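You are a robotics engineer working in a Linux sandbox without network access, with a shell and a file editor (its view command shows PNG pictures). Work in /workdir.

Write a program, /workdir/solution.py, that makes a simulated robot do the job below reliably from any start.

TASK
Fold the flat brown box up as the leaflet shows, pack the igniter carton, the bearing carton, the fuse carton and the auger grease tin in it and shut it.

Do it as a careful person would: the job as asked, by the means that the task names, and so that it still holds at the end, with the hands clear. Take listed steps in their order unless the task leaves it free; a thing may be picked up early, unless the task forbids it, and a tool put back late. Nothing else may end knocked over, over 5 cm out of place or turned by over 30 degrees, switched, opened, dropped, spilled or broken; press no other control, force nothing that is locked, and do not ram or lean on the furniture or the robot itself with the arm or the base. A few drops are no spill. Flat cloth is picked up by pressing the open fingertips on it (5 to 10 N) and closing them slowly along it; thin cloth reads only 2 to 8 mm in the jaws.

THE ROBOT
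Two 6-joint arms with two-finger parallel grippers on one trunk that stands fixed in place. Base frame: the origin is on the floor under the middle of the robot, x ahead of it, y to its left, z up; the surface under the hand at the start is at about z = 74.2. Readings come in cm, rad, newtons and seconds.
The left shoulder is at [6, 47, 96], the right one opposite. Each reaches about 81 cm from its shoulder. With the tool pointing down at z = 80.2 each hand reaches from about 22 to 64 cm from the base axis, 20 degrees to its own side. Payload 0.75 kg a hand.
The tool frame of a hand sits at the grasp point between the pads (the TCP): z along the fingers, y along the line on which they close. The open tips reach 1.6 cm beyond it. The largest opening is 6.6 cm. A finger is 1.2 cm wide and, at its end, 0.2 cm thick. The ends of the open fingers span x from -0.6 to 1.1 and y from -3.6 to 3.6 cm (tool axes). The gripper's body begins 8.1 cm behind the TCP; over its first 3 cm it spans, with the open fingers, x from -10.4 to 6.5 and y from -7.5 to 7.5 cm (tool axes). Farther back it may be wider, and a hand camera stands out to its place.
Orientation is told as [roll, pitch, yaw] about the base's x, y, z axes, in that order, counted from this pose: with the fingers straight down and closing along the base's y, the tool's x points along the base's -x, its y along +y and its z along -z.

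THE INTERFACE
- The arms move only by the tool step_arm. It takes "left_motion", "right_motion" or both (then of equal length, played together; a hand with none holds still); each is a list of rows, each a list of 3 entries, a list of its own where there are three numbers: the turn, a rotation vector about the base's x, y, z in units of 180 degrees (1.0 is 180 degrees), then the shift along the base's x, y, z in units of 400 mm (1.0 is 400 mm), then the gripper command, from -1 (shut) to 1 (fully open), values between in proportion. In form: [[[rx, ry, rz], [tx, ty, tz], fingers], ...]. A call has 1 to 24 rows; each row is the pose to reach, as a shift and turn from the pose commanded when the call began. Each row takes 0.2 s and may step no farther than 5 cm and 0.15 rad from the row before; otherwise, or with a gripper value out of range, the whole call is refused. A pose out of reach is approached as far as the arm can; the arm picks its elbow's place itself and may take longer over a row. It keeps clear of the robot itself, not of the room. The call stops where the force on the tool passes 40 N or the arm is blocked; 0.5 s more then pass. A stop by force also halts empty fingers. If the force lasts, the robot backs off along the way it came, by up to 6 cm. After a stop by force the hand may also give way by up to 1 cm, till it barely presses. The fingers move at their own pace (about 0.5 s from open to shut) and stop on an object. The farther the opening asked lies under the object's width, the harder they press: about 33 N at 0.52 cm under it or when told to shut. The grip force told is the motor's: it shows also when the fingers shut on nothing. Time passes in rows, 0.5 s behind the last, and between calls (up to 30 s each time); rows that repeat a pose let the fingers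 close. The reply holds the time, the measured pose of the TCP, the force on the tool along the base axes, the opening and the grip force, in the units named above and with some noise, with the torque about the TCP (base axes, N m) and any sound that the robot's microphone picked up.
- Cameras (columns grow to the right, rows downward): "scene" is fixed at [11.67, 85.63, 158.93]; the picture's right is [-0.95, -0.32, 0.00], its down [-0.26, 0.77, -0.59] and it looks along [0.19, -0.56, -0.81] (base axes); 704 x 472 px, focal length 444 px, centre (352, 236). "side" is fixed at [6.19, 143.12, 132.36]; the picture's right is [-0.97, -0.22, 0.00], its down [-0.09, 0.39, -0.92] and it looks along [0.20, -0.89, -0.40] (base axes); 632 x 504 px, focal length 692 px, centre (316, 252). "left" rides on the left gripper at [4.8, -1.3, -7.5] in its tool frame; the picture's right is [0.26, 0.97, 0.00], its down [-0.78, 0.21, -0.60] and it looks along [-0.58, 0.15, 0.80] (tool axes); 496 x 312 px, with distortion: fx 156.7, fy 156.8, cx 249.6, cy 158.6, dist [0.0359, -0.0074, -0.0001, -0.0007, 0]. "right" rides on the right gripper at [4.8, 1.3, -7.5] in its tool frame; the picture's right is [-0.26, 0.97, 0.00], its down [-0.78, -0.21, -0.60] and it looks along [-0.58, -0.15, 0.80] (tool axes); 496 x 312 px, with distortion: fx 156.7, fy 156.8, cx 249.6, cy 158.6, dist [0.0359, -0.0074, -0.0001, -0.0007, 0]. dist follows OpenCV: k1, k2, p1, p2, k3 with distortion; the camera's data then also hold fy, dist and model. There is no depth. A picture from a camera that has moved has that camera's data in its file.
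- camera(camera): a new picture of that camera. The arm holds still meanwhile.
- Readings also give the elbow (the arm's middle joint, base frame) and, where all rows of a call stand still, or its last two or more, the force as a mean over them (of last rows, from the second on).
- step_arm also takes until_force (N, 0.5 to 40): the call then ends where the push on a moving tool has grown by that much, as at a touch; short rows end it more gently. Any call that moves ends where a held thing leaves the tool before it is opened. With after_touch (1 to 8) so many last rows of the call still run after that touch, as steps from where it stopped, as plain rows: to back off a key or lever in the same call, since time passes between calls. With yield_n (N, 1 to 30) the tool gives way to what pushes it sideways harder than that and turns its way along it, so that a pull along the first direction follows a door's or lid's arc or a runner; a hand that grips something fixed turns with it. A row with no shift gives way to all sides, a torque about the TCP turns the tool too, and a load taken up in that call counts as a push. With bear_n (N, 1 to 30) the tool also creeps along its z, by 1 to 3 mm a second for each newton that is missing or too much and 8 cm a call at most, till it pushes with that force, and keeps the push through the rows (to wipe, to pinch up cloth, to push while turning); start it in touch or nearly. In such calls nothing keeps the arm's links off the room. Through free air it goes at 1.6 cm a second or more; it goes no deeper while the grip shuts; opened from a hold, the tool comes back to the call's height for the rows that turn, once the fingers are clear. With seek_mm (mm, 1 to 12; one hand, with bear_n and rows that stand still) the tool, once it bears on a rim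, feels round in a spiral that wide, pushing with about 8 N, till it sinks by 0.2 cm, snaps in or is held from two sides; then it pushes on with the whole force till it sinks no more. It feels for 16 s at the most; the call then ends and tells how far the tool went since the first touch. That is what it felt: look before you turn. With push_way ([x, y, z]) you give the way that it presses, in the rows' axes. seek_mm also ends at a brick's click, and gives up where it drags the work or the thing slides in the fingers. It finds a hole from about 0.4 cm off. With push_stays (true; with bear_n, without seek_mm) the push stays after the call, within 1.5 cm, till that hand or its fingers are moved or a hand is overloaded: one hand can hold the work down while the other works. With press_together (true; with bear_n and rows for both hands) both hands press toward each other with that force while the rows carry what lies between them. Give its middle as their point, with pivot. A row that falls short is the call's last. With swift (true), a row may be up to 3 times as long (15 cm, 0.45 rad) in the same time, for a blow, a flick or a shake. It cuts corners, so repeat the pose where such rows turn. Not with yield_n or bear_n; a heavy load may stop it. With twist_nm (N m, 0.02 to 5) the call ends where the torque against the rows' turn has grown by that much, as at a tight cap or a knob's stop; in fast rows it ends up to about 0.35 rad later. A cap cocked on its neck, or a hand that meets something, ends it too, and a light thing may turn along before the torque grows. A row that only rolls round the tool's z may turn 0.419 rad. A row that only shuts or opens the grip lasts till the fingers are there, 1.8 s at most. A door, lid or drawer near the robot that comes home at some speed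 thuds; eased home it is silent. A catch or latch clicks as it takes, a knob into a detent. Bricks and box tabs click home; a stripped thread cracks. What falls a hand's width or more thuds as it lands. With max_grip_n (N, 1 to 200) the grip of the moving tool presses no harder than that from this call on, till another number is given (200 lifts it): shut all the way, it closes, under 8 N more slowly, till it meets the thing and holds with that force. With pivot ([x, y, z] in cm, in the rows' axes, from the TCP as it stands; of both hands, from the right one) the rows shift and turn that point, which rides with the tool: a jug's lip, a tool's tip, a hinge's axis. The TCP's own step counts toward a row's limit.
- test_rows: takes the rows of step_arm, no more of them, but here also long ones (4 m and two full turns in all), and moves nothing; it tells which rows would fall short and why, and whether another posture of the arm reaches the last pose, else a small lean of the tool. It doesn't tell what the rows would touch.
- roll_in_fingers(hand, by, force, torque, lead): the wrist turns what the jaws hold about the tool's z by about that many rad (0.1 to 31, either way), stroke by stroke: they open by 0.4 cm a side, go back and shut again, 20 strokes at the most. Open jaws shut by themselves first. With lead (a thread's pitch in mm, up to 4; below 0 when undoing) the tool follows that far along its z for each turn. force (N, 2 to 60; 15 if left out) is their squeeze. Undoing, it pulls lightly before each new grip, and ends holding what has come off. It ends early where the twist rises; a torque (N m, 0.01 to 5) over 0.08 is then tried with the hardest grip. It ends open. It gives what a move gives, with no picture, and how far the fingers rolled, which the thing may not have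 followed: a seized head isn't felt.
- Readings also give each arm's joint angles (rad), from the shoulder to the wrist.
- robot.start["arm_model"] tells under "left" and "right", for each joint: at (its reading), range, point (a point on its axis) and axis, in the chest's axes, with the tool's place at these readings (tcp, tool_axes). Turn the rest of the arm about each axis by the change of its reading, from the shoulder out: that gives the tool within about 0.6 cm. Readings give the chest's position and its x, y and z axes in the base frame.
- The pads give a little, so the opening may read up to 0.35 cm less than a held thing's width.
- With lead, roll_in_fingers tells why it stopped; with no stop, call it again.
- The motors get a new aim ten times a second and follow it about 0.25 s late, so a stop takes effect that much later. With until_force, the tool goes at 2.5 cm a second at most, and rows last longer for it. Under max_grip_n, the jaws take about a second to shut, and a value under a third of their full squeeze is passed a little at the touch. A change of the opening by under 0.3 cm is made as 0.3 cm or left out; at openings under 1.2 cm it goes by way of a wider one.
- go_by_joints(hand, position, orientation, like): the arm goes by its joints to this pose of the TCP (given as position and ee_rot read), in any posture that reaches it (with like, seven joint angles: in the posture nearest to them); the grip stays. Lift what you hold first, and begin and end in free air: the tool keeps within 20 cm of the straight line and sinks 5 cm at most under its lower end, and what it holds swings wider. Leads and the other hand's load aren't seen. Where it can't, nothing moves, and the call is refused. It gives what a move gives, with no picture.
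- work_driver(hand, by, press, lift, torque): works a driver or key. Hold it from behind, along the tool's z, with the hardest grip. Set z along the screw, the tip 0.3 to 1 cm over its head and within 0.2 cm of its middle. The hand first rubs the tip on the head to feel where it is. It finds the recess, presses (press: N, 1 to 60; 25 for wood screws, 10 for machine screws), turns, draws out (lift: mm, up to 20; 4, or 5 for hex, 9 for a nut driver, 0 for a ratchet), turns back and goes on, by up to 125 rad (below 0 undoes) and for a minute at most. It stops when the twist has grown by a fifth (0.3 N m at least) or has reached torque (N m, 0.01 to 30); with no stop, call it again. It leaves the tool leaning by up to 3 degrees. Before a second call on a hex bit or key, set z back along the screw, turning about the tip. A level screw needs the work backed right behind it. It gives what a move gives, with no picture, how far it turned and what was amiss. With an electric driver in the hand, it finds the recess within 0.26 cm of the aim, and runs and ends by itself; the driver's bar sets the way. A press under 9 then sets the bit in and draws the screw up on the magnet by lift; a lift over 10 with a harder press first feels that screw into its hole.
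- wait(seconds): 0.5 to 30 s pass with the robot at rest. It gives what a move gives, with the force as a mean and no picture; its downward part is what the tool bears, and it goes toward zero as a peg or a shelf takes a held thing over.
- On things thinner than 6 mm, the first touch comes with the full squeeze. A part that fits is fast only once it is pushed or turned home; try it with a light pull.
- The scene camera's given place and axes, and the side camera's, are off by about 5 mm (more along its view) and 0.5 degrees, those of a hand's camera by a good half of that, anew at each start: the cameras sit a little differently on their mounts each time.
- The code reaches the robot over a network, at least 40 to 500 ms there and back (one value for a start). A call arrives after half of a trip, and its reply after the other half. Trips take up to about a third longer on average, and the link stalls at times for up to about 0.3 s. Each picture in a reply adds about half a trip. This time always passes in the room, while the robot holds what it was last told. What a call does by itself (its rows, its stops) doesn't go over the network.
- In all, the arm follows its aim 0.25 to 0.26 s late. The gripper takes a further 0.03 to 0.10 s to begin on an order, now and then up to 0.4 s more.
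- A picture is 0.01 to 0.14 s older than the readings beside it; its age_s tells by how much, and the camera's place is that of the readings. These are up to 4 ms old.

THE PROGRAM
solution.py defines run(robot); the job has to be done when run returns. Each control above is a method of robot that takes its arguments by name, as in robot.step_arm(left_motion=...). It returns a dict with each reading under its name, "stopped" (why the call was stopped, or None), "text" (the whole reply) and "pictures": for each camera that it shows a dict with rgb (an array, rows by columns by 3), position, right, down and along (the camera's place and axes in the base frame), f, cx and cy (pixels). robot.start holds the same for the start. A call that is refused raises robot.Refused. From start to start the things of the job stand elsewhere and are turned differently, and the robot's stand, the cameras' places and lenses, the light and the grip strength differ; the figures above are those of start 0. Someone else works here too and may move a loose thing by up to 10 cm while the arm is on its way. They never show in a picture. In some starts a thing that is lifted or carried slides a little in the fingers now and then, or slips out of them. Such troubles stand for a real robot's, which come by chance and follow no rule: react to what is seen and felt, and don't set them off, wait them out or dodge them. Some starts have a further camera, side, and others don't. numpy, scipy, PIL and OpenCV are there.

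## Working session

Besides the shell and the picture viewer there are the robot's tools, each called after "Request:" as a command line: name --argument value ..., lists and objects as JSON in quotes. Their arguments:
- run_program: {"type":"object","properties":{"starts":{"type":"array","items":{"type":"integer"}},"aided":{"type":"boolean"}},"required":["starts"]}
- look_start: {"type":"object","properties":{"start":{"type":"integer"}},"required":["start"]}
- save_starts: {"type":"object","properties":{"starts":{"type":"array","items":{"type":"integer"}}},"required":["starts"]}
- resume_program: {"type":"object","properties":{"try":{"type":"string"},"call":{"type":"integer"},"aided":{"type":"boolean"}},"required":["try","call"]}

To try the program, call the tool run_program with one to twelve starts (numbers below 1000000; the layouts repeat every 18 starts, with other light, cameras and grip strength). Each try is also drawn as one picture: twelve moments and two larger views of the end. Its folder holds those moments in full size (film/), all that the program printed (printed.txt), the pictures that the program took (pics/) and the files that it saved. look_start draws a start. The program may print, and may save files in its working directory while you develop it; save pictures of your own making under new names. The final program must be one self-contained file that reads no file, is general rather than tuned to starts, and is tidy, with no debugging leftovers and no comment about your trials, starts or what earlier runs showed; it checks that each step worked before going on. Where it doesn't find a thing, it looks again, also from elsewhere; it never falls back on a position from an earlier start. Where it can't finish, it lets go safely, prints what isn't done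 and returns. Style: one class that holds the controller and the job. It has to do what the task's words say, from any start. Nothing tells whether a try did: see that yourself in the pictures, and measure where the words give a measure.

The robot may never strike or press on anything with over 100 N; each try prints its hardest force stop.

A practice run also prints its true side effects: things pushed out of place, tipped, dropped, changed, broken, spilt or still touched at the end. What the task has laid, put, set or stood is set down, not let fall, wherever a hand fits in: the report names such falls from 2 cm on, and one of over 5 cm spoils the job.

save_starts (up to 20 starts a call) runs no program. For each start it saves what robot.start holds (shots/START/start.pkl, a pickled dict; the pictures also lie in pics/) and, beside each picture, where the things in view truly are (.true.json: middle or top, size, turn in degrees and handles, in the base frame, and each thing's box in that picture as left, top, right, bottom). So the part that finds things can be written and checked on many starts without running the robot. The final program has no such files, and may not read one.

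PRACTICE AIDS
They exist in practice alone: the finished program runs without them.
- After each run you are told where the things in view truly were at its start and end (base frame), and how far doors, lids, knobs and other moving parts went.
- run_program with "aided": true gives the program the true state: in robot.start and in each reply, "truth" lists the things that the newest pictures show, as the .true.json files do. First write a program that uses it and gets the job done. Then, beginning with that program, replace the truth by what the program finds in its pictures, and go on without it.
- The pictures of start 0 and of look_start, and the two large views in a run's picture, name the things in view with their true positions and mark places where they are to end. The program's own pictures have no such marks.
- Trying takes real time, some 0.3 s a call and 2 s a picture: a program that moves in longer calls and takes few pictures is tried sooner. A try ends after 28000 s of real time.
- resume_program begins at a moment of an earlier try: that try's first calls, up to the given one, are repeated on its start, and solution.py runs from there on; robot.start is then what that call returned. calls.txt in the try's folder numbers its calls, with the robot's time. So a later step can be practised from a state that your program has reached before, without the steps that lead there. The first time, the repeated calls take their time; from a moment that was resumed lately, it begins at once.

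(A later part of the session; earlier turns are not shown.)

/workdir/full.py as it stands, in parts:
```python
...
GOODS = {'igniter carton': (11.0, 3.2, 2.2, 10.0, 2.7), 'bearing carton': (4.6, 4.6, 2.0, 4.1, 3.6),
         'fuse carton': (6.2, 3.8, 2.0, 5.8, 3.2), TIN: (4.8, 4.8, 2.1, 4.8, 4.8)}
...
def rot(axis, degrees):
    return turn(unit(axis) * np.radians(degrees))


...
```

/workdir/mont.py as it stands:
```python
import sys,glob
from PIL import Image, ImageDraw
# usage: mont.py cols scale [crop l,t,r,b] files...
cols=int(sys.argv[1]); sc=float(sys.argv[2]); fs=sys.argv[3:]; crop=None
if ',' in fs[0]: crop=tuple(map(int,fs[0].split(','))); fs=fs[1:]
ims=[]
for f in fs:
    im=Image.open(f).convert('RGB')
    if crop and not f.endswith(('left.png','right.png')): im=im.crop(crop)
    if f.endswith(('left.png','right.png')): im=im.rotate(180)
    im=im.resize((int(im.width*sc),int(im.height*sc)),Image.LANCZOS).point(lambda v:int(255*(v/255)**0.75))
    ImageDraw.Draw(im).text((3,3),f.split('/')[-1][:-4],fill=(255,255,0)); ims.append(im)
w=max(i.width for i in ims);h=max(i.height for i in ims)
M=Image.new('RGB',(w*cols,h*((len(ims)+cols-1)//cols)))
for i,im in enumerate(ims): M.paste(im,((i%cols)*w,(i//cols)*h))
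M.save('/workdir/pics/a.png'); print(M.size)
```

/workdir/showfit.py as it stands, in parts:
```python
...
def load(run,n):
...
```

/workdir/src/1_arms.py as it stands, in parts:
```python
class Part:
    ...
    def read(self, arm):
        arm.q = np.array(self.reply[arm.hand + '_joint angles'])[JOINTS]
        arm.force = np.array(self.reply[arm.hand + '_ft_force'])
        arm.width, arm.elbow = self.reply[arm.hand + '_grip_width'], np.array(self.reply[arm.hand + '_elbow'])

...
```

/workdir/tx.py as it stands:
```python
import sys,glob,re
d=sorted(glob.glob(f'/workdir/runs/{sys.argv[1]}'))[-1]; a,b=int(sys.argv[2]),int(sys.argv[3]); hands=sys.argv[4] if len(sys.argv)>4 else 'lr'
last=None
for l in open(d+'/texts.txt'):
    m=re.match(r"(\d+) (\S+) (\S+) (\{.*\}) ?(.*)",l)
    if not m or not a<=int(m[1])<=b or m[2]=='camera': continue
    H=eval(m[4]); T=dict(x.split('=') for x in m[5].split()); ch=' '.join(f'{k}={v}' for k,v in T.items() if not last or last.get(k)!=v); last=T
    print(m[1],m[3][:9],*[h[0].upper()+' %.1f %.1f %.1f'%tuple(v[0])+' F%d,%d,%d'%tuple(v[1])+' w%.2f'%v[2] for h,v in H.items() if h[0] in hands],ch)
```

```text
truly, at the start (base frame, cm): flat brown box middle [33.9, 24.9, 74.3], turned -19.0 degrees; igniter carton middle [33.7, -7.4, 75.3], turned 100.0 degrees; flat brown box inside top [34.0, 25.0, 74.5], turned -19.0 degrees; bearing carton middle [23.4, -6.1, 75.2], turned -85.0 degrees; fuse carton middle [35.3, -20.1, 75.2], turned 176.0 degrees; auger grease tin middle [44.0, -5.2, 75.3], turned 112.0 degrees; flat brown box front wall middle [30.1, 13.9, 74.3], turned to -0.0 degrees (shut 90.0, open 0.0); flat brown box wall top middle [29.1, 11.3, 74.3], turned to -0.0 degrees (shut 90.0, open 0.0); flat brown box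 inner wall middle [28.2, 8.7, 74.3], turned to 0.0 degrees (shut 90.0, open 0.0); flat brown box right front ear middle [41.9, 9.6, 74.3], turned to -0.0 degrees (shut 90.0, open 0.0); flat brown box left front ear middle [18.1, 18.0, 74.3], turned to -0.0 degrees (shut 90.0, open 0.0); flat brown box right side middle [45.8, 20.7, 74.3], turned to 0.0 degrees (shut 90.0, open 0.0); flat brown box left side middle [22.0, 29.1, 74.3], turned to 0.0 degrees (shut 90.0, open 0.0); flat brown box back wall middle [37.8, 35.8, 74.3], turned to -0.0 degrees (shut 90.0, open 0.0); box leaflet middle [62.9, 17.9, 87.5], turned -101.0 degrees; flat brown box right back ear middle [49.7, 31.6, 74.3], turned to 0.0 degrees (shut 90.0, open 0.0)
truly, at the end (base frame, cm): flat brown box middle [33.8, -5.0, 74.3], turned -3.0 degrees; flat brown box inside top [33.8, -4.8, 74.5], turned -3.0 degrees; flat brown box wall top middle [33.4, -13.9, 79.3], turned to 81.1 degrees (shut 90.0, open 0.0); flat brown box front wall middle [33.4, -14.2, 76.8], turned to 89.5 degrees (shut 90.0, open 0.0); flat brown box inner wall middle [33.4, -13.5, 76.9], turned to 98.0 degrees (shut 90.0, open 0.0); flat brown box back wall middle [34.2, 4.2, 76.8], turned to 87.6 degrees (shut 90.0, open 0.0); flat brown box lid flap middle [33.4, -13.0, 76.6], turned to 85.1 degrees (shut 90.0, open 0.0); flat brown box lid middle [33.8, -4.3, 78.9], turned to 94.6 degrees (shut 90.0, open 0.0); flat brown box left side middle [23.7, -4.6, 76.8], turned to 90.6 degrees (shut 90.0, open 0.0); flat brown box right side middle [43.9, -5.5, 76.8], turned to 89.9 degrees (shut 90.0, open 0.0); box leaflet middle [63.1, 17.9, 87.5], turned -101.0 degrees
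truly, parts that move: flat brown box front wall turns from 90 (shut) to 0 (open) degrees: -0 at the start, -0 to 89.9 on the way, 89.5 at the end; flat brown box wall top turns from 90 (shut) to 0 (open) degrees: -0 at the start, -0.1 to 97.5 on the way, 81.1 at the end; flat brown box inner wall turns from 90 (shut) to 0 (open) degrees: 0 at the start, 0 to 108.2 on the way, 98 at the end; flat brown box right front ear turns from 90 (shut) to 0 (open) degrees: -0 at the start, -27.9 to 157.7 on the way, 89.6 at the end; flat brown box left front ear turns from 90 (shut) to 0 (open) degrees: -0 at the start, -41.1 to 156.7 on the way, 89.6 at the end; flat brown box right side turns from 90 (shut) to 0 (open) degrees: 0 at the start, 0 to 146.7 on the way, 89.9 at the end; flat brown box left side turns from 90 (shut) to 0 (open) degrees: 0 at the start, 0 to 149.9 on the way, 90.6 at the end; flat brown box back wall turns from 90 (shut) to 0 (open) degrees: -0 at the start, -1.3 to 90.5 on the way, 87.6 at the end

start 22: the program ran to its end; ended at 894 s after 631 calls; force stops 0; side effects: none; picture: runs/076_start22/film.png
truly, at the start (base frame, cm): flat brown box middle [36.3, 9.4, 74.3], turned 3.0 degrees; igniter carton middle [39.6, -16.9, 75.3], turned -72.0 degrees; flat brown box inside top [36.3, 9.5, 74.5], turned 3.0 degrees; bearing carton middle [51.0, -24.7, 75.2], turned 140.0 degrees; fuse carton middle [36.7, -28.7, 75.2], turned -78.0 degrees; auger grease tin middle [53.1, -12.4, 75.3], turned -42.0 degrees; flat brown box left side middle [23.7, 8.6, 74.3], turned to 0.0 degrees (shut 90.0, open 0.0); flat brown box left front ear middle [24.5, -3.1, 74.3], turned to -0.0 degrees (shut 90.0, open 0.0); flat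 brown box front wall middle [37.0, -2.3, 74.3], turned to -0.0 degrees (shut 90.0, open 0.0); flat brown box left back ear middle [23.1, 20.2, 74.3], turned to 0.0 degrees (shut 90.0, open 0.0); flat brown box wall top middle [37.2, -5.0, 74.3], turned to -0.0 degrees (shut 90.0, open 0.0); flat brown box back wall middle [35.7, 21.0, 74.3], turned to -0.0 degrees (shut 90.0, open 0.0); flat brown box inner wall middle [37.4, -7.8, 74.3], turned to 0.0 degrees (shut 90.0, open 0.0); flat brown box right side middle [48.9, 10.1, 74.3], turned to 0.0 degrees (shut 90.0, open 0.0); flat brown box right front ear middle [49.6, -1.6, 74.3], turned to -0.0 degrees (shut 90.0, open 0.0); flat brown box right back ear middle [48.2, 21.7, 74.3], turned to 0.0 degrees (shut 90.0, open 0.0)
truly, at the end (base frame, cm): flat brown box middle [33.9, -3.8, 74.3], turned -3.0 degrees; flat brown box inside top [33.9, -3.7, 74.5], turned -3.0 degrees; flat brown box wall top middle [33.3, -12.7, 79.3], turned to 79.7 degrees (shut 90.0, open 0.0); flat brown box inner wall middle [33.4, -12.3, 77.0], turned to 99.4 degrees (shut 90.0, open 0.0); flat brown box front wall middle [33.3, -13.0, 76.8], turned to 89.5 degrees (shut 90.0, open 0.0); flat brown box lid flap middle [33.4, -11.8, 76.7], turned to 85.6 degrees (shut 90.0, open 0.0); flat brown box back wall middle [34.4, 5.4, 76.8], turned to 87.6 degrees (shut 90.0, open 0.0); flat brown box lid middle [33.9, -3.1, 79.0], turned to 94.2 degrees (shut 90.0, open 0.0); flat brown box left lid wing middle [24.3, -2.8, 77.1], turned to 93.3 degrees (shut 90.0, open 0.0); flat brown box left side middle [23.7, -3.2, 76.8], turned to 90.2 degrees (shut 90.0, open 0.0); flat brown box right side middle [44.0, -4.4, 76.8], turned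 to 90.7 degrees (shut 90.0, open 0.0); box leaflet middle [76.3, 11.2, 87.5], turned -80.0 degrees
truly, parts that move: flat brown box left side turns from 90 (shut) to 0 (open) degrees: 0 at the start, 0 to 149.5 on the way, 90.2 at the end; flat brown box left front ear turns from 90 (shut) to 0 (open) degrees: -0 at the start, -39.8 to 157.4 on the way, 89.6 at the end; flat brown box front wall turns from 90 (shut) to 0 (open) degrees: -0 at the start, -0 to 90.5 on the way, 89.5 at the end; flat brown box left back ear turns from 90 (shut) to 0 (open) degrees: 0 at the start, -39.7 to 163.1 on the way, 89.5 at the end; flat brown box wall top turns from 90 (shut) to 0 (open) degrees: -0 at the start, -0 to 97.4 on the way, 79.7 at the end; flat brown box back wall turns from 90 (shut) to 0 (open) degrees: -0 at the start, -0.6 to 90.5 on the way, 87.6 at the end; flat brown box inner wall turns from 90 (shut) to 0 (open) degrees: 0 at the start, 0 to 110.3 on the way, 99.4 at the end; flat brown box right side turns from 90 (shut) to 0 (open) degrees: 0 at the start, 0 to 145.9 on the way, 90.7 at the end

start 23: the program ran to its end; ended at 1155 s after 757 calls; force stops 0; side effects: none; picture: runs/076_start23/film.png
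truly, at the start (base frame, cm): flat brown box middle [47.6, 28.1, 74.3], turned 20.0 degrees; igniter carton middle [39.0, -0.2, 75.3], turned 118.0 degrees; flat brown box inside top [47.6, 28.2, 74.5], turned 20.0 degrees; bearing carton middle [51.8, -13.1, 75.2], turned 29.0 degrees; fuse carton middle [27.9, -6.9, 75.2], turned 99.0 degrees; auger grease tin middle [50.7, -1.7, 75.3], turned -59.0 degrees; flat brown box left side middle [35.8, 23.8, 74.3], turned to 0.0 degrees (shut 90.0, open 0.0); flat brown box left front ear middle [39.8, 12.7, 74.3], turned to -0.0 degrees (shut 90.0, open 0.0); flat brown box left back ear middle [31.9, 34.7, 74.3], turned to 0.0 degrees (shut 90.0, open 0.0); flat brown box front wall middle [51.6, 17.1, 74.3], turned to -0.0 degrees (shut 90.0, open 0.0); flat brown box wall top middle [52.5, 14.5, 74.3], turned to -0.0 degrees (shut 90.0, open 0.0); flat brown box back wall middle [43.7, 39.0, 74.3], turned to -0.0 degrees (shut 90.0, open 0.0); flat brown box inner wall middle [53.5, 11.9, 74.3], turned to 0.0 degrees (shut 90.0, open 0.0); flat brown box left lid wing middle [28.9, 45.8, 74.3], turned to 0.0 degrees (shut 90.0, open 0.0); flat brown box right side middle [59.5, 32.3, 74.3], turned to 0.0 degrees (shut 90.0, open 0.0); flat brown box right front ear middle [63.5, 21.3, 74.3], turned to -0.0 degrees (shut 90.0, open 0.0)
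truly, at the end (base frame, cm): flat brown box inside top [33.9, -4.6, 74.5], turned -3.0 degrees; flat brown box wall top middle [33.4, -13.7, 79.3], turned to 82.7 degrees (shut 90.0, open 0.0); flat brown box front wall middle [33.4, -14.0, 76.8], turned to 89.5 degrees (shut 90.0, open 0.0); flat brown box inner wall middle [33.5, -13.3, 76.9], turned to 96.4 degrees (shut 90.0, open 0.0); flat brown box lid flap middle [33.5, -12.8, 76.6], turned to 85.1 degrees (shut 90.0, open 0.0); flat brown box back wall middle [34.4, 4.4, 76.8], turned to 87.6 degrees (shut 90.0, open 0.0); flat brown box lid middle [33.9, -4.1, 78.9], turned to 94.6 degrees (shut 90.0, open 0.0); flat brown box left side middle [23.8, -4.3, 76.8], turned to 90.6 degrees (shut 90.0, open 0.0); flat brown box right side middle [44.0, -5.4, 76.8], turned to 89.8 degrees (shut 90.0, open 0.0)
truly, parts that move: flat brown box left side turns from 90 (shut) to 0 (open) degrees: 0 at the start, 0 to 145.5 on the way, 90.6 at the end; flat brown box left front ear turns from 90 (shut) to 0 (open) degrees: -0 at the start, -27.1 to 158.7 on the way, 89.6 at the end; flat brown box left back ear turns from 90 (shut) to 0 (open) degrees: 0 at the start, -27.1 to 162.9 on the way, 90 at the end; flat brown box front wall turns from 90 (shut) to 0 (open) degrees: -0 at the start, -0.1 to 90 on the way, 89.5 at the end; flat brown box wall top turns from 90 (shut) to 0 (open) degrees: -0 at the start, -0 to 97.6 on the way, 82.7 at the end; flat brown box back wall turns from 90 (shut) to 0 (open) degrees: -0 at the start, -0.4 to 90.5 on the way, 87.6 at the end; flat brown box inner wall turns from 90 (shut) to 0 (open) degrees: 0 at the start, 0 to 110.4 on the way, 96.4 at the end; flat brown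 box left lid wing turns from 90 (shut) to 0 (open) degrees: 0 at the start, 0 to 172 on the way, 96.2 at the end

start 24: the program ran to its end; ended at 1021 s after 628 calls; force stops 0; side effects: none; picture: runs/076_start24/film.png
truly, at the start (base frame, cm): flat brown box middle [38.7, 18.2, 74.3], turned -11.0 degrees; igniter carton middle [28.8, -9.0, 75.3], turned -131.0 degrees; flat brown box inside top [38.7, 18.4, 74.5], turned -11.0 degrees; bearing carton middle [54.3, -9.2, 75.2], turned 97.0 degrees; fuse carton middle [47.2, -16.6, 75.2], turned 105.0 degrees; auger grease tin middle [45.0, -8.5, 75.3], turned 15.0 degrees; flat brown box back wall middle [40.8, 29.6, 74.3], turned to -0.0 degrees (shut 90.0, open 0.0); flat brown box left side middle [26.3, 20.5, 74.3], turned to 0.0 degrees (shut 90.0, open 0.0); flat brown box inner wall middle [35.5, 1.3, 74.3], turned to 0.0 degrees (shut 90.0, open 0.0); flat brown box front wall middle [36.6, 6.8, 74.3], turned to -0.0 degrees (shut 90.0, open 0.0); flat brown box right side middle [51.1, 15.9, 74.3], turned to 0.0 degrees (shut 90.0, open 0.0); flat brown box wall top middle [36.0, 4.0, 74.3], turned to -0.0 degrees (shut 90.0, open 0.0); flat brown box left back ear middle [28.4, 31.9, 74.3], turned to 0.0 degrees (shut 90.0, open 0.0); flat brown box left front ear middle [24.1, 9.0, 74.3], turned to -0.0 degrees (shut 90.0, open 0.0); flat brown box right back ear middle [53.2, 27.3, 74.3], turned to 0.0 degrees (shut 90.0, open 0.0); flat brown box right front ear middle [48.9, 4.3, 74.3], turned to -0.0 degrees (shut 90.0, open 0.0)
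truly, at the end (base frame, cm): flat brown box inside top [33.8, -5.7, 74.5], turned -4.0 degrees; flat brown box wall top middle [33.2, -14.7, 79.3], turned to 86.6 degrees (shut 90.0, open 0.0); flat brown box front wall middle [33.2, -15.0, 76.8], turned to 89.4 degrees (shut 90.0, open 0.0); flat brown box inner wall middle [33.2, -14.3, 76.9], turned to 92.5 degrees (shut 90.0, open 0.0); flat brown box lid flap middle [33.3, -13.9, 76.6], turned to 85.1 degrees (shut 90.0, open 0.0); flat brown box back wall middle [34.4, 3.4, 76.8], turned to 87.6 degrees (shut 90.0, open 0.0); flat brown box lid middle [33.8, -5.2, 78.9], turned to 94.6 degrees (shut 90.0, open 0.0); flat brown box left lid wing middle [24.3, -4.8, 77.0], turned to 94.6 degrees (shut 90.0, open 0.0); flat brown box left side middle [23.7, -5.2, 76.8], turned to 90.5 degrees (shut 90.0, open 0.0); flat brown box right side middle [43.9, -6.5, 76.8], turned to 89.6 degrees (shut 90.0, open 0.0); box leaflet middle [69.4, 24.2, 87.5], turned -100.0 degrees
truly, parts that move: flat brown box back wall turns from 90 (shut) to 0 (open) degrees: -0 at the start, -0.5 to 90.5 on the way, 87.6 at the end; flat brown box left side turns from 90 (shut) to 0 (open) degrees: 0 at the start, 0 to 146.8 on the way, 90.5 at the end; flat brown box inner wall turns from 90 (shut) to 0 (open) degrees: 0 at the start, 0 to 101.8 on the way, 92.5 at the end; flat brown box front wall turns from 90 (shut) to 0 (open) degrees: -0 at the start, -0 to 91 on the way, 89.4 at the end; flat brown box right side turns from 90 (shut) to 0 (open) degrees: 0 at the start, 0 to 146.1 on the way, 89.6 at the end; flat brown box wall top turns from 90 (shut) to 0 (open) degrees: -0 at the start, -0 to 98.2 on the way, 86.6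 at the end; flat brown box left back ear turns from 90 (shut) to 0 (open) degrees: 0 at the start, -28 to 163 on the way, 90 at the end; flat brown box left front ear turns from 90 (shut) to 0 (open) degrees: -0 at the start, -28 to 156.9 on the way, 89.6 at the end

start 25: the program ran to its end; ended at 1108 s after 626 calls; force stops 0; side effects: none; picture: runs/076_start25/film.png
truly, at the start (base frame, cm): flat brown box middle [30.8, 24.1, 74.3], turned 9.0 degrees; igniter carton middle [30.9, -3.2, 75.3], turned -84.0 degrees; flat brown box inside top [30.7, 24.2, 74.5], turned 9.0 degrees; bearing carton middle [33.1, -21.1, 75.2], turned -47.0 degrees; fuse carton middle [42.0, -1.7, 75.2], turned 94.0 degrees; auger grease tin middle [39.0, -10.4, 75.3], turned 59.0 degrees; box leaflet middle [62.1, 31.1, 87.5], turned -88.0 degrees; flat brown box inner wall middle [33.6, 7.1, 74.3], turned to 0.0 degrees (shut 90.0, open 0.0); flat brown box right back ear middle [41.3, 37.5, 74.3], turned to 0.0 degrees (shut 90.0, open 0.0); flat brown box wall top middle [33.1, 9.8, 74.3], turned to -0.0 degrees (shut 90.0, open 0.0); flat brown box right side middle [43.2, 26.1, 74.3], turned to 0.0 degrees (shut 90.0, open 0.0); flat brown box front wall middle [32.7, 12.6, 74.3], turned to -0.0 degrees (shut 90.0, open 0.0); flat brown box right lid wing middle [38.4, 48.7, 74.3], turned to 0.0 degrees (shut 90.0, open 0.0); flat brown box left front ear middle [20.3, 10.4, 74.3], turned to -0.0 degrees (shut 90.0, open 0.0); flat brown box right front ear middle [45.1, 14.5, 74.3], turned to -0.0 degrees (shut 90.0, open 0.0); flat brown box back wall middle [28.9, 35.5, 74.3], turned to -0.0 degrees (shut 90.0, open 0.0)
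truly, at the end (base frame, cm): flat brown box inside top [35.0, -4.4, 74.5], turned -3.0 degrees; flat brown box wall top middle [34.6, -13.4, 79.3], turned to 84.6 degrees (shut 90.0, open 0.0); flat brown box front wall middle [34.6, -13.8, 76.8], turned to 89.4 degrees (shut 90.0, open 0.0); flat brown box inner wall middle [34.6, -13.1, 76.9], turned to 94.5 degrees (shut 90.0, open 0.0); flat brown box lid flap middle [34.6, -12.6, 76.6], turned to 85.2 degrees (shut 90.0, open 0.0); flat brown box back wall middle [35.4, 4.7, 76.8], turned to 87.6 degrees (shut 90.0, open 0.0); flat brown box lid middle [35.0, -3.9, 78.9], turned to 94.6 degrees (shut 90.0, open 0.0); flat brown box left lid wing middle [25.5, -3.7, 77.0], turned to 95.9 degrees (shut 90.0, open 0.0); flat brown box left side middle [24.9, -4.1, 76.8], turned to 90.8 degrees (shut 90.0, open 0.0); flat brown box right lid wing middle [44.7, -4.6, 77.0], turned to 91.2 degrees (shut 90.0, open 0.0); flat brown box right side middle [45.1, -5.1, 76.8], turned to 90.2 degrees (shut 90.0, open 0.0); box leaflet middle [62.1, 31.1, 87.5], turned -88.0 degrees
truly, parts that move: flat brown box inner wall turns from 90 (shut) to 0 (open) degrees: 0 at the start, 0 to 109.7 on the way, 94.5 at the end; flat brown box right back ear turns from 90 (shut) to 0 (open) degrees: 0 at the start, -29.1 to 164.3 on the way, 90 at the end; flat brown box wall top turns from 90 (shut) to 0 (open) degrees: -0 at the start, -0.1 to 97.5 on the way, 84.6 at the end; flat brown box right side turns from 90 (shut) to 0 (open) degrees: 0 at the start, 0 to 147.1 on the way, 90.2 at the end; flat brown box front wall turns from 90 (shut) to 0 (open) degrees: -0 at the start, -0.5 to 90 on the way, 89.4 at the end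; flat brown box right lid wing turns from 90 (shut) to 0 (open) degrees: 0 at the start, 0 to 172 on the way, 91.2 at the end; flat brown box left front ear turns from 90 (shut) to 0 (open) degrees: -0 at the start, -40.9 to 157.5 on the way, 89.6 at the end; flat brown box right front ear turns from 90 (shut) to 0 (open) degrees: -0 at the start, -29.1 to 156.9 on the way, 89.6 at the end

start 26: the program ran to its end; ended at 917 s after 630 calls; force stops 0; side effects: none; picture: runs/076_start26/film.png
truly, at the start (base frame, cm): flat brown box middle [28.5, 28.2, 74.3], turned 4.0 degrees; igniter carton middle [29.8, -0.2, 75.3], turned 6.0 degrees; flat brown box inside top [28.5, 28.4, 74.5], turned 4.0 degrees; bearing carton middle [24.4, -9.7, 75.2], turned -98.0 degrees; fuse carton middle [40.3, -20.4, 75.2], turned -111.0 degrees; auger grease tin middle [44.3, 0.4, 75.3], turned 168.0 degrees; flat brown box right side middle [41.1, 29.2, 74.3], turned to 0.0 degrees (shut 90.0, open 0.0); flat brown box right front ear middle [42.0, 17.5, 74.3], turned to -0.0 degrees (shut 90.0, open 0.0); flat brown box right back ear middle [40.2, 40.7, 74.3], turned to 0.0 degrees (shut 90.0, open 0.0); box leaflet middle [64.6, 27.3, 87.5], turned -103.0 degrees; flat brown box front wall middle [29.4, 16.6, 74.3], turned to -0.0 degrees (shut 90.0, open 0.0); flat brown box inner wall middle [29.8, 11.1, 74.3], turned to 0.0 degrees (shut 90.0, open 0.0); flat brown box wall top middle [29.6, 13.8, 74.3], turned to -0.0 degrees (shut 90.0, open 0.0); flat brown box back wall middle [27.6, 39.8, 74.3], turned to -0.0 degrees (shut 90.0, open 0.0); flat brown box left side middle [15.9, 27.2, 74.3], turned to 0.0 degrees (shut 90.0, open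 0.0); flat brown box right lid wing middle [38.3, 52.1, 74.3], turned to 0.0 degrees (shut 90.0, open 0.0)
truly, at the end (base frame, cm): flat brown box middle [34.7, -4.3, 74.3], turned -4.0 degrees; flat brown box inside top [34.7, -4.1, 74.5], turned -4.0 degrees; flat brown box wall top middle [34.0, -13.1, 79.3], turned to 82.2 degrees (shut 90.0, open 0.0); flat brown box front wall middle [34.0, -13.4, 76.8], turned to 89.5 degrees (shut 90.0, open 0.0); flat brown box inner wall middle [34.0, -12.7, 76.9], turned to 96.8 degrees (shut 90.0, open 0.0); flat brown box lid flap middle [34.1, -12.3, 76.6], turned to 85.2 degrees (shut 90.0, open 0.0); flat brown box back wall middle [35.4, 5.0, 76.8], turned to 87.6 degrees (shut 90.0, open 0.0); flat brown box lid middle [34.7, -3.6, 78.9], turned to 94.6 degrees (shut 90.0, open 0.0); flat brown box left side middle [24.6, -3.5, 76.8], turned to 90.8 degrees (shut 90.0, open 0.0); flat brown box right side middle [44.8, -5.1, 76.8], turned to 90.3 degrees (shut 90.0, open 0.0); box leaflet middle [64.8, 27.3, 87.5], turned -103.0 degrees
truly, parts that move: flat brown box right side turns from 90 (shut) to 0 (open) degrees: 0 at the start, 0 to 144.4 on the way, 90.3 at the end; flat brown box right front ear turns from 90 (shut) to 0 (open) degrees: -0 at the start, -23.4 to 156.5 on the way, 89.6 at the end; flat brown box right back ear turns from 90 (shut) to 0 (open) degrees: 0 at the start, -23.3 to 165.3 on the way, 90 at the end; flat brown box front wall turns from 90 (shut) to 0 (open) degrees: -0 at the start, -1.4 to 90 on the way, 89.5 at the end; flat brown box inner wall turns from 90 (shut) to 0 (open) degrees: 0 at the start, 0 to 109.8 on the way, 96.8 at the end; flat brown box wall top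 turns from 90 (shut) to 0 (open) degrees: -0 at the start, -0 to 97.5 on the way, 82.2 at the end; flat brown box back wall turns from 90 (shut) to 0 (open) degrees: -0 at the start, -0.7 to 90.5 on the way, 87.6 at the end; flat brown box left side turns from 90 (shut) to 0 (open) degrees: 0 at the start, 0 to 149.3 on the way, 90.8 at the end

start 27: the program ran to its end; ended at 929 s after 626 calls; force stops 0; side effects: none; picture: runs/076_start27/film.png
truly, at the start (base frame, cm): flat brown box middle [28.5, 15.0, 74.3], turned 23.0 degrees; igniter carton middle [35.4, -37.2, 75.3], turned 180.0 degrees; flat brown box inside top [28.4, 15.2, 74.5], turned 23.0 degrees; bearing carton middle [21.9, -25.7, 75.2], turned -153.0 degrees; fuse carton middle [43.8, -10.2, 75.2], turned 83.0 degrees; auger grease tin middle [25.2, -14.2, 75.3], turned -73.0 degrees; flat brown box front wall middle [33.0, 4.3, 74.3], turned to -0.0 degrees (shut 90.0, open 0.0); flat brown box wall top middle [34.0, 1.7, 74.3], turned to -0.0 degrees (shut 90.0, open 0.0); flat brown box inner wall middle [35.1, -0.8, 74.3], turned to -0.0 degrees (shut 90.0, open 0.0); flat brown box left front ear middle [21.4, -0.7, 74.3], turned to -0.0 degrees (shut 90.0, open 0.0); flat brown box left side middle [16.8, 10.2, 74.3], turned to 0.0 degrees (shut 90.0, open 0.0); flat brown box right front ear middle [44.6, 9.0, 74.3], turned to -0.0 degrees (shut 90.0, open 0.0); flat brown box right side middle [40.2, 19.8, 74.3], turned to 0.0 degrees (shut 90.0, open 0.0); flat brown box back wall middle [24.0, 25.8, 74.3], turned to -0.0 degrees (shut 90.0, open 0.0); flat brown box right back ear middle [35.7, 30.5, 74.3], turned to 0.0 degrees (shut 90.0, open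 0.0); box leaflet middle [60.7, 19.2, 87.5], turned -87.0 degrees
truly, at the end (base frame, cm): flat brown box inside top [34.1, -3.4, 74.5], turned -3.0 degrees; flat brown box wall top middle [33.6, -12.5, 79.3], turned to 82.6 degrees (shut 90.0, open 0.0); flat brown box front wall middle [33.5, -12.8, 76.8], turned to 89.5 degrees (shut 90.0, open 0.0); flat brown box inner wall middle [33.6, -12.1, 76.9], turned to 96.5 degrees (shut 90.0, open 0.0); flat brown box lid flap middle [33.6, -11.6, 76.6], turned to 85.2 degrees (shut 90.0, open 0.0); flat brown box back wall middle [34.7, 5.6, 76.8], turned to 87.6 degrees (shut 90.0, open 0.0); flat brown box lid middle [34.1, -2.9, 78.9], turned to 94.6 degrees (shut 90.0, open 0.0); flat brown box left lid wing middle [24.6, -2.6, 77.0], turned to 94.6 degrees (shut 90.0, open 0.0); flat brown box left side middle [24.0, -3.0, 76.8], turned to 90.3 degrees (shut 90.0, open 0.0); flat brown box right lid wing middle [43.6, -3.7, 77.0], turned to 94.9 degrees (shut 90.0, open 0.0); flat brown box right side middle [44.2, -4.2, 76.8], turned to 90.2 degrees (shut 90.0, open 0.0); box leaflet middle [60.7, 19.2, 87.5], turned -87.0 degrees
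truly, parts that move: flat brown box front wall turns from 90 (shut) to 0 (open) degrees: -0 at the start, -1.3 to 90 on the way, 89.5 at the end; flat brown box wall top turns from 90 (shut) to 0 (open) degrees: -0 at the start, -0 to 97.5 on the way, 82.6 at the end; flat brown box inner wall turns from 90 (shut) to 0 (open) degrees: -0 at the start, -0 to 110 on the way, 96.5 at the end; flat brown box left front ear turns from 90 (shut) to 0 (open) degrees: -0 at the start, -26.6 to 158.1 on the way, 89.6 at the end; flat brown box left side turns from 90 (shut) to 0 (open) degrees: 0 at the start, 0 to 146.1 on the way, 90.3 at the end; flat brown box right front ear turns from 90 (shut) to 0 (open) degrees: -0 at the start, -29.1 to 159.2 on the way, 89.6 at the end; flat brown box right side turns from 90 (shut) to 0 (open) degrees: 0 at the start, 0 to 147.1 on the way, 90.2 at the end; flat brown box back wall turns from 90 (shut) to 0 (open) degrees: -0 at the start, -0.5 to 90.5 on the way, 87.6 at the end

start 28: the program ran to its end; ended at 865 s after 635 calls; force stops 1, the hardest at 40 N; side effects: none; picture: runs/076_start28/film.png
truly, at the start (base frame, cm): flat brown box middle [38.1, 10.4, 74.3], turned 0.0 degrees; igniter carton middle [33.0, -20.9, 75.3], turned 33.0 degrees; flat brown box inside top [38.1, 10.6, 74.5], turned 0.0 degrees; bearing carton middle [33.4, -35.6, 75.2], turned -99.0 degrees; fuse carton middle [44.6, -30.0, 75.2], turned -36.0 degrees; auger grease tin middle [56.9, -8.2, 75.3], turned -125.0 degrees; flat brown box left front ear middle [25.6, -1.4, 74.3], turned to -0.0 degrees (shut 90.0, open 0.0); flat brown box left side middle [25.5, 10.3, 74.3], turned to 0.0 degrees (shut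 90.0, open 0.0); flat brown box front wall middle [38.2, -1.2, 74.3], turned to -0.0 degrees (shut 90.0, open 0.0); flat brown box wall top middle [38.2, -4.0, 74.3], turned to -0.0 degrees (shut 90.0, open 0.0); flat brown box inner wall middle [38.2, -6.7, 74.3], turned to 0.0 degrees (shut 90.0, open 0.0); flat brown box left back ear middle [25.5, 21.9, 74.3], turned to 0.0 degrees (shut 90.0, open 0.0); flat brown box back wall middle [38.0, 22.0, 74.3], turned to -0.0 degrees (shut 90.0, open 0.0); flat brown box right front ear middle [50.8, -1.3, 74.3], turned to -0.0 degrees (shut 90.0, open 0.0); flat brown box right side middle [50.7, 10.5, 74.3], turned to 0.0 degrees (shut 90.0, open 0.0); flat brown box right back ear middle [50.6, 22.1, 74.3], turned to 0.0 degrees (shut 90.0, open 0.0)
truly, at the end (base frame, cm): flat brown box inside top [34.0, -4.4, 74.5], turned -3.0 degrees; flat brown box wall top middle [33.4, -13.5, 79.3], turned to 86.4 degrees (shut 90.0, open 0.0); flat brown box front wall middle [33.4, -13.8, 76.8], turned to 89.4 degrees (shut 90.0, open 0.0); flat brown box inner wall middle [33.4, -13.1, 76.9], turned to 92.7 degrees (shut 90.0, open 0.0); flat brown box lid flap middle [33.5, -12.6, 76.6], turned to 85.1 degrees (shut 90.0, open 0.0); flat brown box back wall middle [34.5, 4.6, 76.8], turned to 87.6 degrees (shut 90.0, open 0.0); flat brown box lid middle [34.0, -3.9, 78.9], turned to 94.6 degrees (shut 90.0, open 0.0); flat brown box left lid wing middle [24.5, -3.6, 77.0], turned to 95.1 degrees (shut 90.0, open 0.0); flat brown box left side middle [23.8, -4.0, 76.8], turned to 90.5 degrees (shut 90.0, open 0.0); flat brown box right side middle [44.1, -5.2, 76.8], turned to 89.8 degrees (shut 90.0, open 0.0);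 box leaflet middle [65.6, 20.1, 87.5], turned -85.0 degrees
truly, parts that move: flat brown box left front ear turns from 90 (shut) to 0 (open) degrees: -0 at the start, -27.9 to 157.3 on the way, 89.6 at the end; flat brown box left side turns from 90 (shut) to 0 (open) degrees: 0 at the start, 0 to 146.1 on the way, 90.5 at the end; flat brown box front wall turns from 90 (shut) to 0 (open) degrees: -0 at the start, -0.9 to 90.2 on the way, 89.4 at the end; flat brown box wall top turns from 90 (shut) to 0 (open) degrees: -0 at the start, -0 to 97.4 on the way, 86.4 at the end; flat brown box inner wall turns from 90 (shut) to 0 (open) degrees: 0 at the start, 0 to 109.8 on the way, 92.7 at the end; flat brown box left back ear turns from 90 (shut) to 0 (open) degrees: 0 at the start, -27.8 to 163.1 on the way, 90 at the end; flat brown box back wall turns from 90 (shut) to 0 (open) degrees: -0 at the start, -0.6 to 90.5 on the way, 87.6 at the end; flat brown box right front ear turns from 90 (shut) to 0 (open) degrees: -0 at the start, -25.5 to 157.8 on the way, 89.6 at the end

start 29: the program ran to its end; ended at 1198 s after 742 calls; force stops 0; side effects: none; picture: runs/076_start29/film.png
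truly, at the start (base frame, cm): flat brown box middle [34.3, 12.0, 74.3], turned 9.0 degrees; igniter carton middle [41.0, -10.7, 75.3], turned 24.0 degrees; flat brown box inside top [34.2, 12.2, 74.5], turned 9.0 degrees; bearing carton middle [46.8, -24.1, 75.2], turned 48.0 degrees; fuse carton middle [57.3, -8.2, 75.2], turned 66.0 degrees; auger grease tin middle [32.9, -19.4, 75.3], turned -171.0 degrees; flat brown box front wall middle [36.1, 0.6, 74.3], turned to -0.0 degrees (shut 90.0, open 0.0); flat brown box wall top middle [36.5, -2.2, 74.3], turned to -0.0 degrees (shut 90.0, open 0.0); flat brown box left side middle [21.8, 10.1, 74.3], turned to 0.0 degrees (shut 90.0, open 0.0); flat brown box right side middle [46.7, 14.0, 74.3], turned to 0.0 degrees (shut 90.0, open 0.0); flat brown box back wall middle [32.4, 23.5, 74.3], turned to -0.0 degrees (shut 90.0, open 0.0); flat brown box inner wall middle [36.9, -4.9, 74.3], turned to 0.0 degrees (shut 90.0, open 0.0); flat brown box left front ear middle [23.6, -1.5, 74.3], turned to -0.0 degrees (shut 90.0, open 0.0); flat brown box right front ear middle [48.5, 2.4, 74.3], turned to -0.0 degrees (shut 90.0, open 0.0); flat brown box left back ear middle [20.0, 21.5, 74.3], turned to 0.0 degrees (shut 90.0, open 0.0); flat brown box right back ear middle [44.9, 25.5, 74.3], turned to 0.0 degrees (shut 90.0, open 0.0)
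truly, at the end (base frame, cm): flat brown box middle [34.7, -5.0, 74.3], turned -4.0 degrees; flat brown box inside top [34.7, -4.8, 74.5], turned -4.0 degrees; flat brown box wall top middle [34.1, -13.8, 79.3], turned to 87.9 degrees (shut 90.0, open 0.0); flat brown box front wall middle [34.1, -14.2, 76.8], turned to 89.4 degrees (shut 90.0, open 0.0); flat brown box inner wall middle [34.1, -13.4, 76.9], turned to 91.3 degrees (shut 90.0, open 0.0); flat brown box lid flap middle [34.2, -13.0, 76.6], turned to 85.1 degrees (shut 90.0, open 0.0); flat brown box back wall middle [35.3, 4.2, 76.8], turned to 87.6 degrees (shut 90.0, open 0.0); flat brown box lid middle [34.8, -4.3, 78.9], turned to 94.6 degrees (shut 90.0, open 0.0); flat brown box left lid wing middle [25.2, -3.9, 77.0], turned to 95.6 degrees (shut 90.0, open 0.0); flat brown box left side middle [24.6, -4.3, 76.8], turned to 90.2 degrees (shut 90.0, open 0.0); flat brown box right lid wing middle [44.3, -5.2, 77.0], turned to 94.4 degrees (shut 90.0, open 0.0); flat brown box right side middle [44.8, -5.7, 76.8], turned to 90.6 degrees (shut 90.0, open 0.0); box leaflet middle [69.3, 26.0, 87.5], turned -97.0 degrees
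truly, parts that move: flat brown box front wall turns from 90 (shut) to 0 (open) degrees: -0 at the start, -0.9 to 90.5 on the way, 89.4 at the end; flat brown box wall top turns from 90 (shut) to 0 (open) degrees: -0 at the start, -0 to 97.8 on the way, 87.9 at the end; flat brown box left side turns from 90 (shut) to 0 (open) degrees: 0 at the start, 0 to 147.9 on the way, 90.2 at the end; flat brown box right side turns from 90 (shut) to 0 (open) degrees: 0 at the start, 0 to 144.4 on the way, 90.6 at the end; flat brown box back wall turns from 90 (shut) to 0 (open) degrees: -0 at the start, -0.8 to 90.5 on the way, 87.6 at the end; flat brown box inner wall turns from 90 (shut) to 0 (open) degrees: 0 at the start, 0 to 110.1 on the way, 91.3 at the end; flat brown box left front ear turns from 90 (shut) to 0 (open) degrees: -0 at the start, -37.3 to 158.3 on the way, 89.6 at the end; flat brown box right front ear turns from 90 (shut) to 0 (open) degrees: -0 at the start, -23.7 to 157 on the way, 89.6 at the end
```

```bash
cd /workdir && cat > chk.py <<'E'
import sys,glob,pickle,re
from dev import *
for d in sorted(glob.glob(f'runs/{sys.argv[1]}_*'),key=lambda d:int(d.split('start')[-1])):
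    log=open(d+'/log.txt').read(); m=re.search(r'== pack saved (\d+)',log); o=''
    if m:
        S=pickle.load(open(f'{d}/state_{m[1]}.pkl','rb'))['seen']; b=S['box']; R=rot(Z,b['yaw'])
        o=' '.join('%s(%.1f,%.1f,%.1f t%s)'%(n[:3],*(R.T@(np.array(S[n]['centre'])-b['centre'])),S[n].get('tilt')) for n in GOODS)
    print('---',d[5:],'shut' if '== shut' in log else 'NOT SHUT',o)
    for l in log.split('\n'):
        if re.search('TROUBLE|FAILED|BAD|>>',l) and not re.search('>>.*(held thing|click)',l): print('   ',l.strip()[:int(sys.argv[2]) if len(sys.argv)>2 else 170])
E
python3 chk.py 076
```

```text
--- 076_start18 shut ign(-2.4,4.5,1.3 t0) bea(5.8,3.7,1.2 t0) fus(-3.4,-2.9,1.2 t0) aug(4.1,-2.9,1.3 t0)
    TROUBLE 615 stopped in row 5 (right hand): the held thing left the tool; the commanded pose is now the ['<lambda>:953', 'put_in:949', 'transfer:873', 'approach:356', 'tra
--- 076_start19 shut ign(-2.3,4.4,1.3 t0) bea(6.2,4.0,1.2 t0) fus(-3.7,-3.1,1.2 t0) aug(4.0,-3.0,1.3 t0)
    TROUBLE 156 the far side slipped from the fingers ['step:1129', 'break_side:1063'] x=32.2 y=7.1 yaw=2.93 fS=34.1
--- 076_start20 shut ign(-2.3,4.5,1.3 t0) bea(6.5,3.8,1.2 t0) fus(-3.3,-3.1,1.2 t0) aug(4.1,-3.2,1.3 t0)
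--- 076_start21 shut ign(-2.8,4.7,1.3 t0) bea(5.7,3.7,1.2 t0) fus(-3.3,-3.2,1.2 t0) aug(4.0,-2.7,1.3 t0)
    >> 191 right hand out of reach, approached as far as the arm can: row 1 (row 1: the arm would meet the robot's body; short by 1.3 cm and 0.035 rad)
--- 076_start22 shut ign(-2.6,4.6,1.3 t0) bea(6.1,3.5,1.2 t0) fus(-3.5,-2.9,1.2 t0) aug(3.9,-3.0,1.3 t0)
--- 076_start23 shut ign(-2.7,4.5,1.3 t0) bea(6.1,4.0,1.2 t0) fus(-3.7,-2.9,1.2 t0) aug(4.0,-3.0,1.3 t0)
--- 076_start24 shut ign(-2.7,4.4,1.3 t0) bea(5.9,3.7,1.2 t0) fus(-3.6,-3.2,1.2 t0) aug(4.0,-2.9,1.3 t0)
--- 076_start25 shut ign(-2.4,4.3,1.3 t0) bea(6.2,3.7,1.2 t0) fus(-3.5,-3.2,1.2 t0) aug(3.9,-3.0,1.3 t0)
--- 076_start26 shut ign(-2.7,4.5,1.3 t0) bea(5.8,3.7,1.2 t0) fus(-3.1,-3.1,1.2 t0) aug(4.0,-2.7,1.3 t0)
--- 076_start27 shut ign(-2.8,4.5,1.3 t0) bea(6.0,3.6,1.2 t0) fus(-3.5,-3.1,1.2 t0) aug(4.1,-2.8,1.3 t0)
    TROUBLE 567 the auger grease tin is not between the fingers ['<lambda>:953', 'put_in:949'] x=34 y=-3.7 yaw=-3.22 FW=89.5 WT=80.1 IW=98.9 BW=25.2 L=8.5 LF=58.6 fS=90.2 fFE
--- 076_start28 shut ign(-2.5,4.4,1.3 t0) bea(6.0,3.7,1.2 t0) fus(-3.3,-3.0,1.2 t0) aug(3.9,-3.0,1.3 t0)
    >> 160 stopped in row 3 (left hand): the force on the tool passed its limit at 40 N (the readings are from after the stop); the commanded pose is now the measured one
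    TROUBLE 160 stopped in row 3 (left hand): the force on the tool passed its limit at 40 N (the readings ['step:1129', 'break_side:1055', 'shut:1041', 'move:283', 'play:66'
--- 076_start29 shut ign(-2.7,4.5,1.3 t0) bea(5.8,3.8,1.2 t0) fus(-3.5,-3.2,1.2 t0) aug(4.2,-3.0,1.3 t0)
    TROUBLE 654 the bearing carton is not between the fingers ['<lambda>:953', 'put_in:949'] x=34.7 y=-4.2 yaw=-3.72 FW=89.5 WT=80 IW=99 BW=23.6 L=8 LF=61.7 fS=90.7 fFE=89.6 
```

```bash
cd /workdir && python3 tx.py 076_start18 608 634 r | cut -c1-90; echo; python3 tx.py 076_start27 560 586 r | cut -c1-90; echo; python3 tx.py 076_start29 647 672 r | cut -c1-90; echo; python3 tx.py 076_start28 152 164 | cut -c1-150
```

```text
608 play R -2.5 4.6 9.9 F-1,0,-2 w6.60 x=34.5 y=-3.6 yaw=-3.22 FW=89.5 WT=80.5 IW=98.5 BW=
610 play R -7.1 -18.8 9.1 F2,4,-1 w6.60 
612 play R -5.4 -18.8 3.4 F0,1,1 w6.60 
613 play R -5.6 -18.9 0.8 F0,1,1 w6.60 
614 play R -5.6 -18.8 0.7 F-1,-2,3 w4.56 
615 play R -2.0 -13.2 8.7 F0,1,1 w2.80 
616 play R -1.9 -13.2 8.7 F2,0,0 w0.00 
617 play R -2.1 -13.2 9.3 F0,1,-2 w1.52 
618 play R -2.1 -13.2 9.3 F0,0,-3 w1.52 
619 play R -3.3 -13.8 17.3 F0,0,-2 w1.52 
620 play R -0.3 -11.7 22.4 F-1,-1,1 w6.56 
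625 play R -2.7 -20.1 24.3 F-2,-2,-1 w6.56 
627 play R -5.8 -17.5 9.6 F0,0,2 w6.56 
628 play R -6.1 -17.5 9.1 F1,1,2 w6.56 
630 play R -5.7 -19.1 3.2 F1,1,2 w6.56 
631 play R -5.8 -18.9 0.7 F1,-1,1 w6.56 
632 play R -5.8 -19.1 0.6 F0,1,5 w4.56 
633 play R 6.0 3.6 6.2 F0,1,1 w4.56 

560 play R -3.3 -3.0 4.9 F0,0,-3 w4.70 x=34 y=-3.7 yaw=-3.22 FW=89.5 WT=80.1 IW=98.9 BW=25
561 play R -3.3 -3.1 10.0 F0,0,-2 w6.59 
563 play R -3.5 -18.8 8.7 F3,3,-2 w6.59 
565 play R -3.3 -18.8 3.5 F0,1,2 w6.59 
566 play R -3.4 -18.7 0.6 F-1,-2,1 w6.59 
567 play R -3.3 -18.6 0.5 F-1,0,1 w3.60 
568 play R -3.3 -18.7 0.4 F1,1,1 w1.50 
569 play R -3.4 -18.7 0.6 F1,1,-3 w3.01 
570 play R -3.4 -18.7 0.6 F2,1,-3 w3.01 
571 play R -3.0 -19.5 8.8 F0,1,-2 w3.01 
572 play R -0.2 -11.9 22.1 F-1,0,2 w6.59 
577 play R -2.8 -19.8 24.2 F-2,-3,-1 w6.59 
579 play R -8.3 -19.8 9.0 F0,1,2 w6.59 
581 play R -10.1 -19.8 3.3 F1,0,1 w6.59 
582 play R -10.4 -19.8 0.6 F0,2,2 w6.59 
583 play R -10.0 -19.7 0.7 F-1,-2,1 w4.74 
584 play R 3.8 -3.2 5.9 F0,-1,1 w4.74 

647 play R -2.6 4.7 4.8 F-1,-1,-2 w4.14 x=34.7 y=-4.2 yaw=-3.72 FW=89.5 WT=80 IW=99 BW=23.
648 play R -2.7 4.6 9.8 F0,-1,-3 w6.59 
650 play R 12.4 -18.1 8.8 F4,4,-1 w6.59 
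652 play R 13.5 -19.0 3.3 F1,1,1 w6.59 
653 play R 14.1 -18.4 2.2 F2,2,10 w6.52 
654 play R 13.4 -19.0 0.4 F2,2,6 w3.89 
655 play R 13.4 -19.0 0.4 F5,4,8 w2.09 
656 play R 13.1 -19.4 0.4 F1,2,-2 w3.64 
657 play R 13.1 -19.3 0.5 F2,1,-2 w3.64 
658 play R 12.2 -19.5 8.5 F-1,0,-4 w3.64 
659 play R -0.4 -12.0 21.3 F3,2,0 w6.59 
664 play R -3.2 -20.3 23.9 F-1,-2,-2 w6.59 
666 play R 7.8 -25.3 8.3 F1,1,3 w6.59 
668 play R 10.5 -26.8 3.2 F-3,-2,1 w6.59 
669 play R 10.9 -26.7 0.9 F-2,-2,2 w6.59 
670 play R 10.9 -26.7 0.8 F-3,-3,2 w4.54 
671 play R 6.0 3.3 6.0 F-2,-4,0 w4.54 

152 play L -9.0 6.0 4.7 F2,-1,1 w6.61 R -9.1 -6.0 4.4 F0,1,1 w6.55 x=39.6 y=4.9 fS=86.5 fFE=-11.2 fBE=-11.1
156 play L -9.0 5.8 1.9 F2,-1,2 w6.61 R -9.2 -5.9 1.8 F0,0,1 w6.55 
157 play L -9.1 6.0 1.0 F0,-1,2 w6.61 R -9.2 -6.0 0.9 F0,1,1 w6.55 
158 play L -9.2 6.2 0.4 F-5,9,15 w6.59 R -9.2 -6.0 0.3 F-1,-1,16 w6.55 
159 play L -9.2 6.1 0.4 F1,-4,25 w6.55 R -9.2 -6.1 0.3 F5,7,22 w6.55 
160 play L -9.3 6.2 0.4 F-1,0,4 w5.85 R -9.4 -6.2 0.3 F4,2,5 w5.76 x=39.4 y=4.8 fS=86.4
161 play L -9.3 6.1 1.4 F1,-2,-3 w6.55 R -9.6 -5.9 0.4 F0,0,0 w4.07 x=40 y=4.9 fS=86.2
162 play L -9.3 6.1 1.4 F1,-2,-2 w6.55 R -9.4 -5.9 1.2 F1,2,-2 w5.56 
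163 play L -9.4 6.9 9.6 F-1,1,-2 w6.55 R -9.4 -5.8 1.3 F2,1,-2 w5.56 
164 play L -9.3 6.9 9.7 F0,0,-2 w6.55 R -9.7 -9.1 8.8 F2,3,-2 w5.56 
```

```bash
cd /workdir && python3 - <<'E'
import glob,json,os
d='runs/076_start29/'
fs=sorted(glob.glob(d+'pics/*_right.png')); print([os.path.basename(f) for f in fs[-16:]])
print(os.listdir(d+'film'))
E
grep -n "^65[0-9] \|^649 " runs/076_start29/texts.txt | cut -c1-60
```

```text
['689_right.png', '699_right.png', '703_right.png', '705_right.png', '712_right.png', '718_right.png', '720_right.png', '727_right.png', '733_right.png', '735_right.png', '742_right.png', '748_right.png', '750_right.png', '754_right.png', '763_right.png', '778_right.png']
['09_1084s.png', '08_1009s.png', '06_878s.png', '11_1198s.png', '10_1146s.png', '07_954s.png', '03_612s.png', '00_0s.png', '02_397s.png', '05_811s.png', '04_722s.png', '01_147s.png']
649:649 camera transfer {'left': ([-2.0, 31.2, 28.3], [-2.0,
650:650 step_arm play {'left': ([-2.0, 31.2, 28.3], [-1.0, 1
651:651 camera transfer {'left': ([-2.0, 31.2, 28.3], [-1.0,
652:652 step_arm play {'left': ([-2.0, 31.2, 28.3], [-0.0, 1
653:653 step_arm play {'left': ([-2.0, 31.2, 28.2], [-1.0, 0
654:654 step_arm play {'left': ([-2.0, 31.2, 28.2], [-1.0, 1
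655:655 step_arm play {'left': ([-2.3, 31.3, 28.3], [-1.0, -
656:656 step_arm play {'left': ([-2.3, 31.3, 28.4], [-0.0, 1
657:657 step_arm play {'left': ([-2.4, 34.9, 35.9], [0.0, -1
658:658 step_arm play {'left': ([-2.4, 34.9, 35.9], [0.0, -1
659:659 step_arm play {'left': ([-2.0, 31.9, 28.1], [0.0, 0.
```

```bash
cd /workdir && python3 mont.py 2 1.2 runs/076_start29/pics/{705,712,718,720}_right.png; python3 - <<'E'
import pickle,glob
for f in sorted(glob.glob('/workdir/runs/076_start29/state_*.pkl'),key=lambda f:int(f.split('_')[-1][:-4]))[-3:-1]:
    S=pickle.load(open(f,'rb')); print(f[-13:],{k[:3]:(v['centre'][:2],v['yaw']) for k,v in S['seen'].items() if 'carton' in k or 'tin' in k})
E
python3 tx.py 076_start29 672 705 r | cut -c1-60
```

```text
(1190, 748)
state_634.pkl {'ign': ([27.2, -29.9], 0.0), 'bea': ([46.8, -24.1], 48.0), 'fus': ([27.7, -36.1], 180.0), 'aug': ([27.2, -22.8], -167.0)}
state_712.pkl {'ign': ([32.3, 0.5], -4.0), 'bea': ([40.8, -0.8], 87.0), 'fus': ([31.0, -7.1], 176.0), 'aug': ([38.7, -7.5], -140.0)}
675 play R 6.1 3.4 1.8 F-1,-2,1 w4.54 x=34.7 y=-4.2 yaw=-3.7
676 play R 6.3 3.7 1.0 F1,1,4 w4.57 
677 play R 6.3 3.8 1.0 F1,4,0 w5.47 
678 play R 6.2 3.8 5.3 F0,-2,-2 w5.47 
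679 play R 6.1 4.0 10.3 F0,0,-2 w6.55 
681 play R -5.3 -32.2 9.0 F4,2,0 w6.55 
683 play R -5.0 -32.3 3.3 F2,0,1 w5.98 
684 play R -4.8 -32.1 0.8 F2,1,1 w5.98 
685 play R -4.9 -32.1 0.6 F3,0,6 w3.71 
686 play R -3.6 -3.5 5.9 F-2,-4,0 w3.67 
690 play R -3.4 -3.0 1.9 F0,0,2 w3.67 
691 play R -3.4 -3.0 0.9 F1,-1,10 w3.71 
692 play R -3.6 -3.1 0.8 F1,-1,0 w4.72 
693 play R -3.6 -2.9 4.8 F-1,-1,-3 w4.72 
694 play R -3.6 -2.9 9.8 F-1,-1,-3 w6.59 
696 play R -6.1 -19.1 9.1 F2,3,-1 w6.59 
698 play R -6.2 -19.0 3.2 F2,1,2 w6.59 
699 play R -6.3 -18.8 0.6 F1,2,2 w6.59 
700 play R -6.2 -19.1 0.5 F3,1,4 w4.61 
701 play R 3.8 -3.4 5.9 F-2,-4,0 w4.61 
705 play R 3.8 -3.2 1.9 F0,0,1 w4.61 
```

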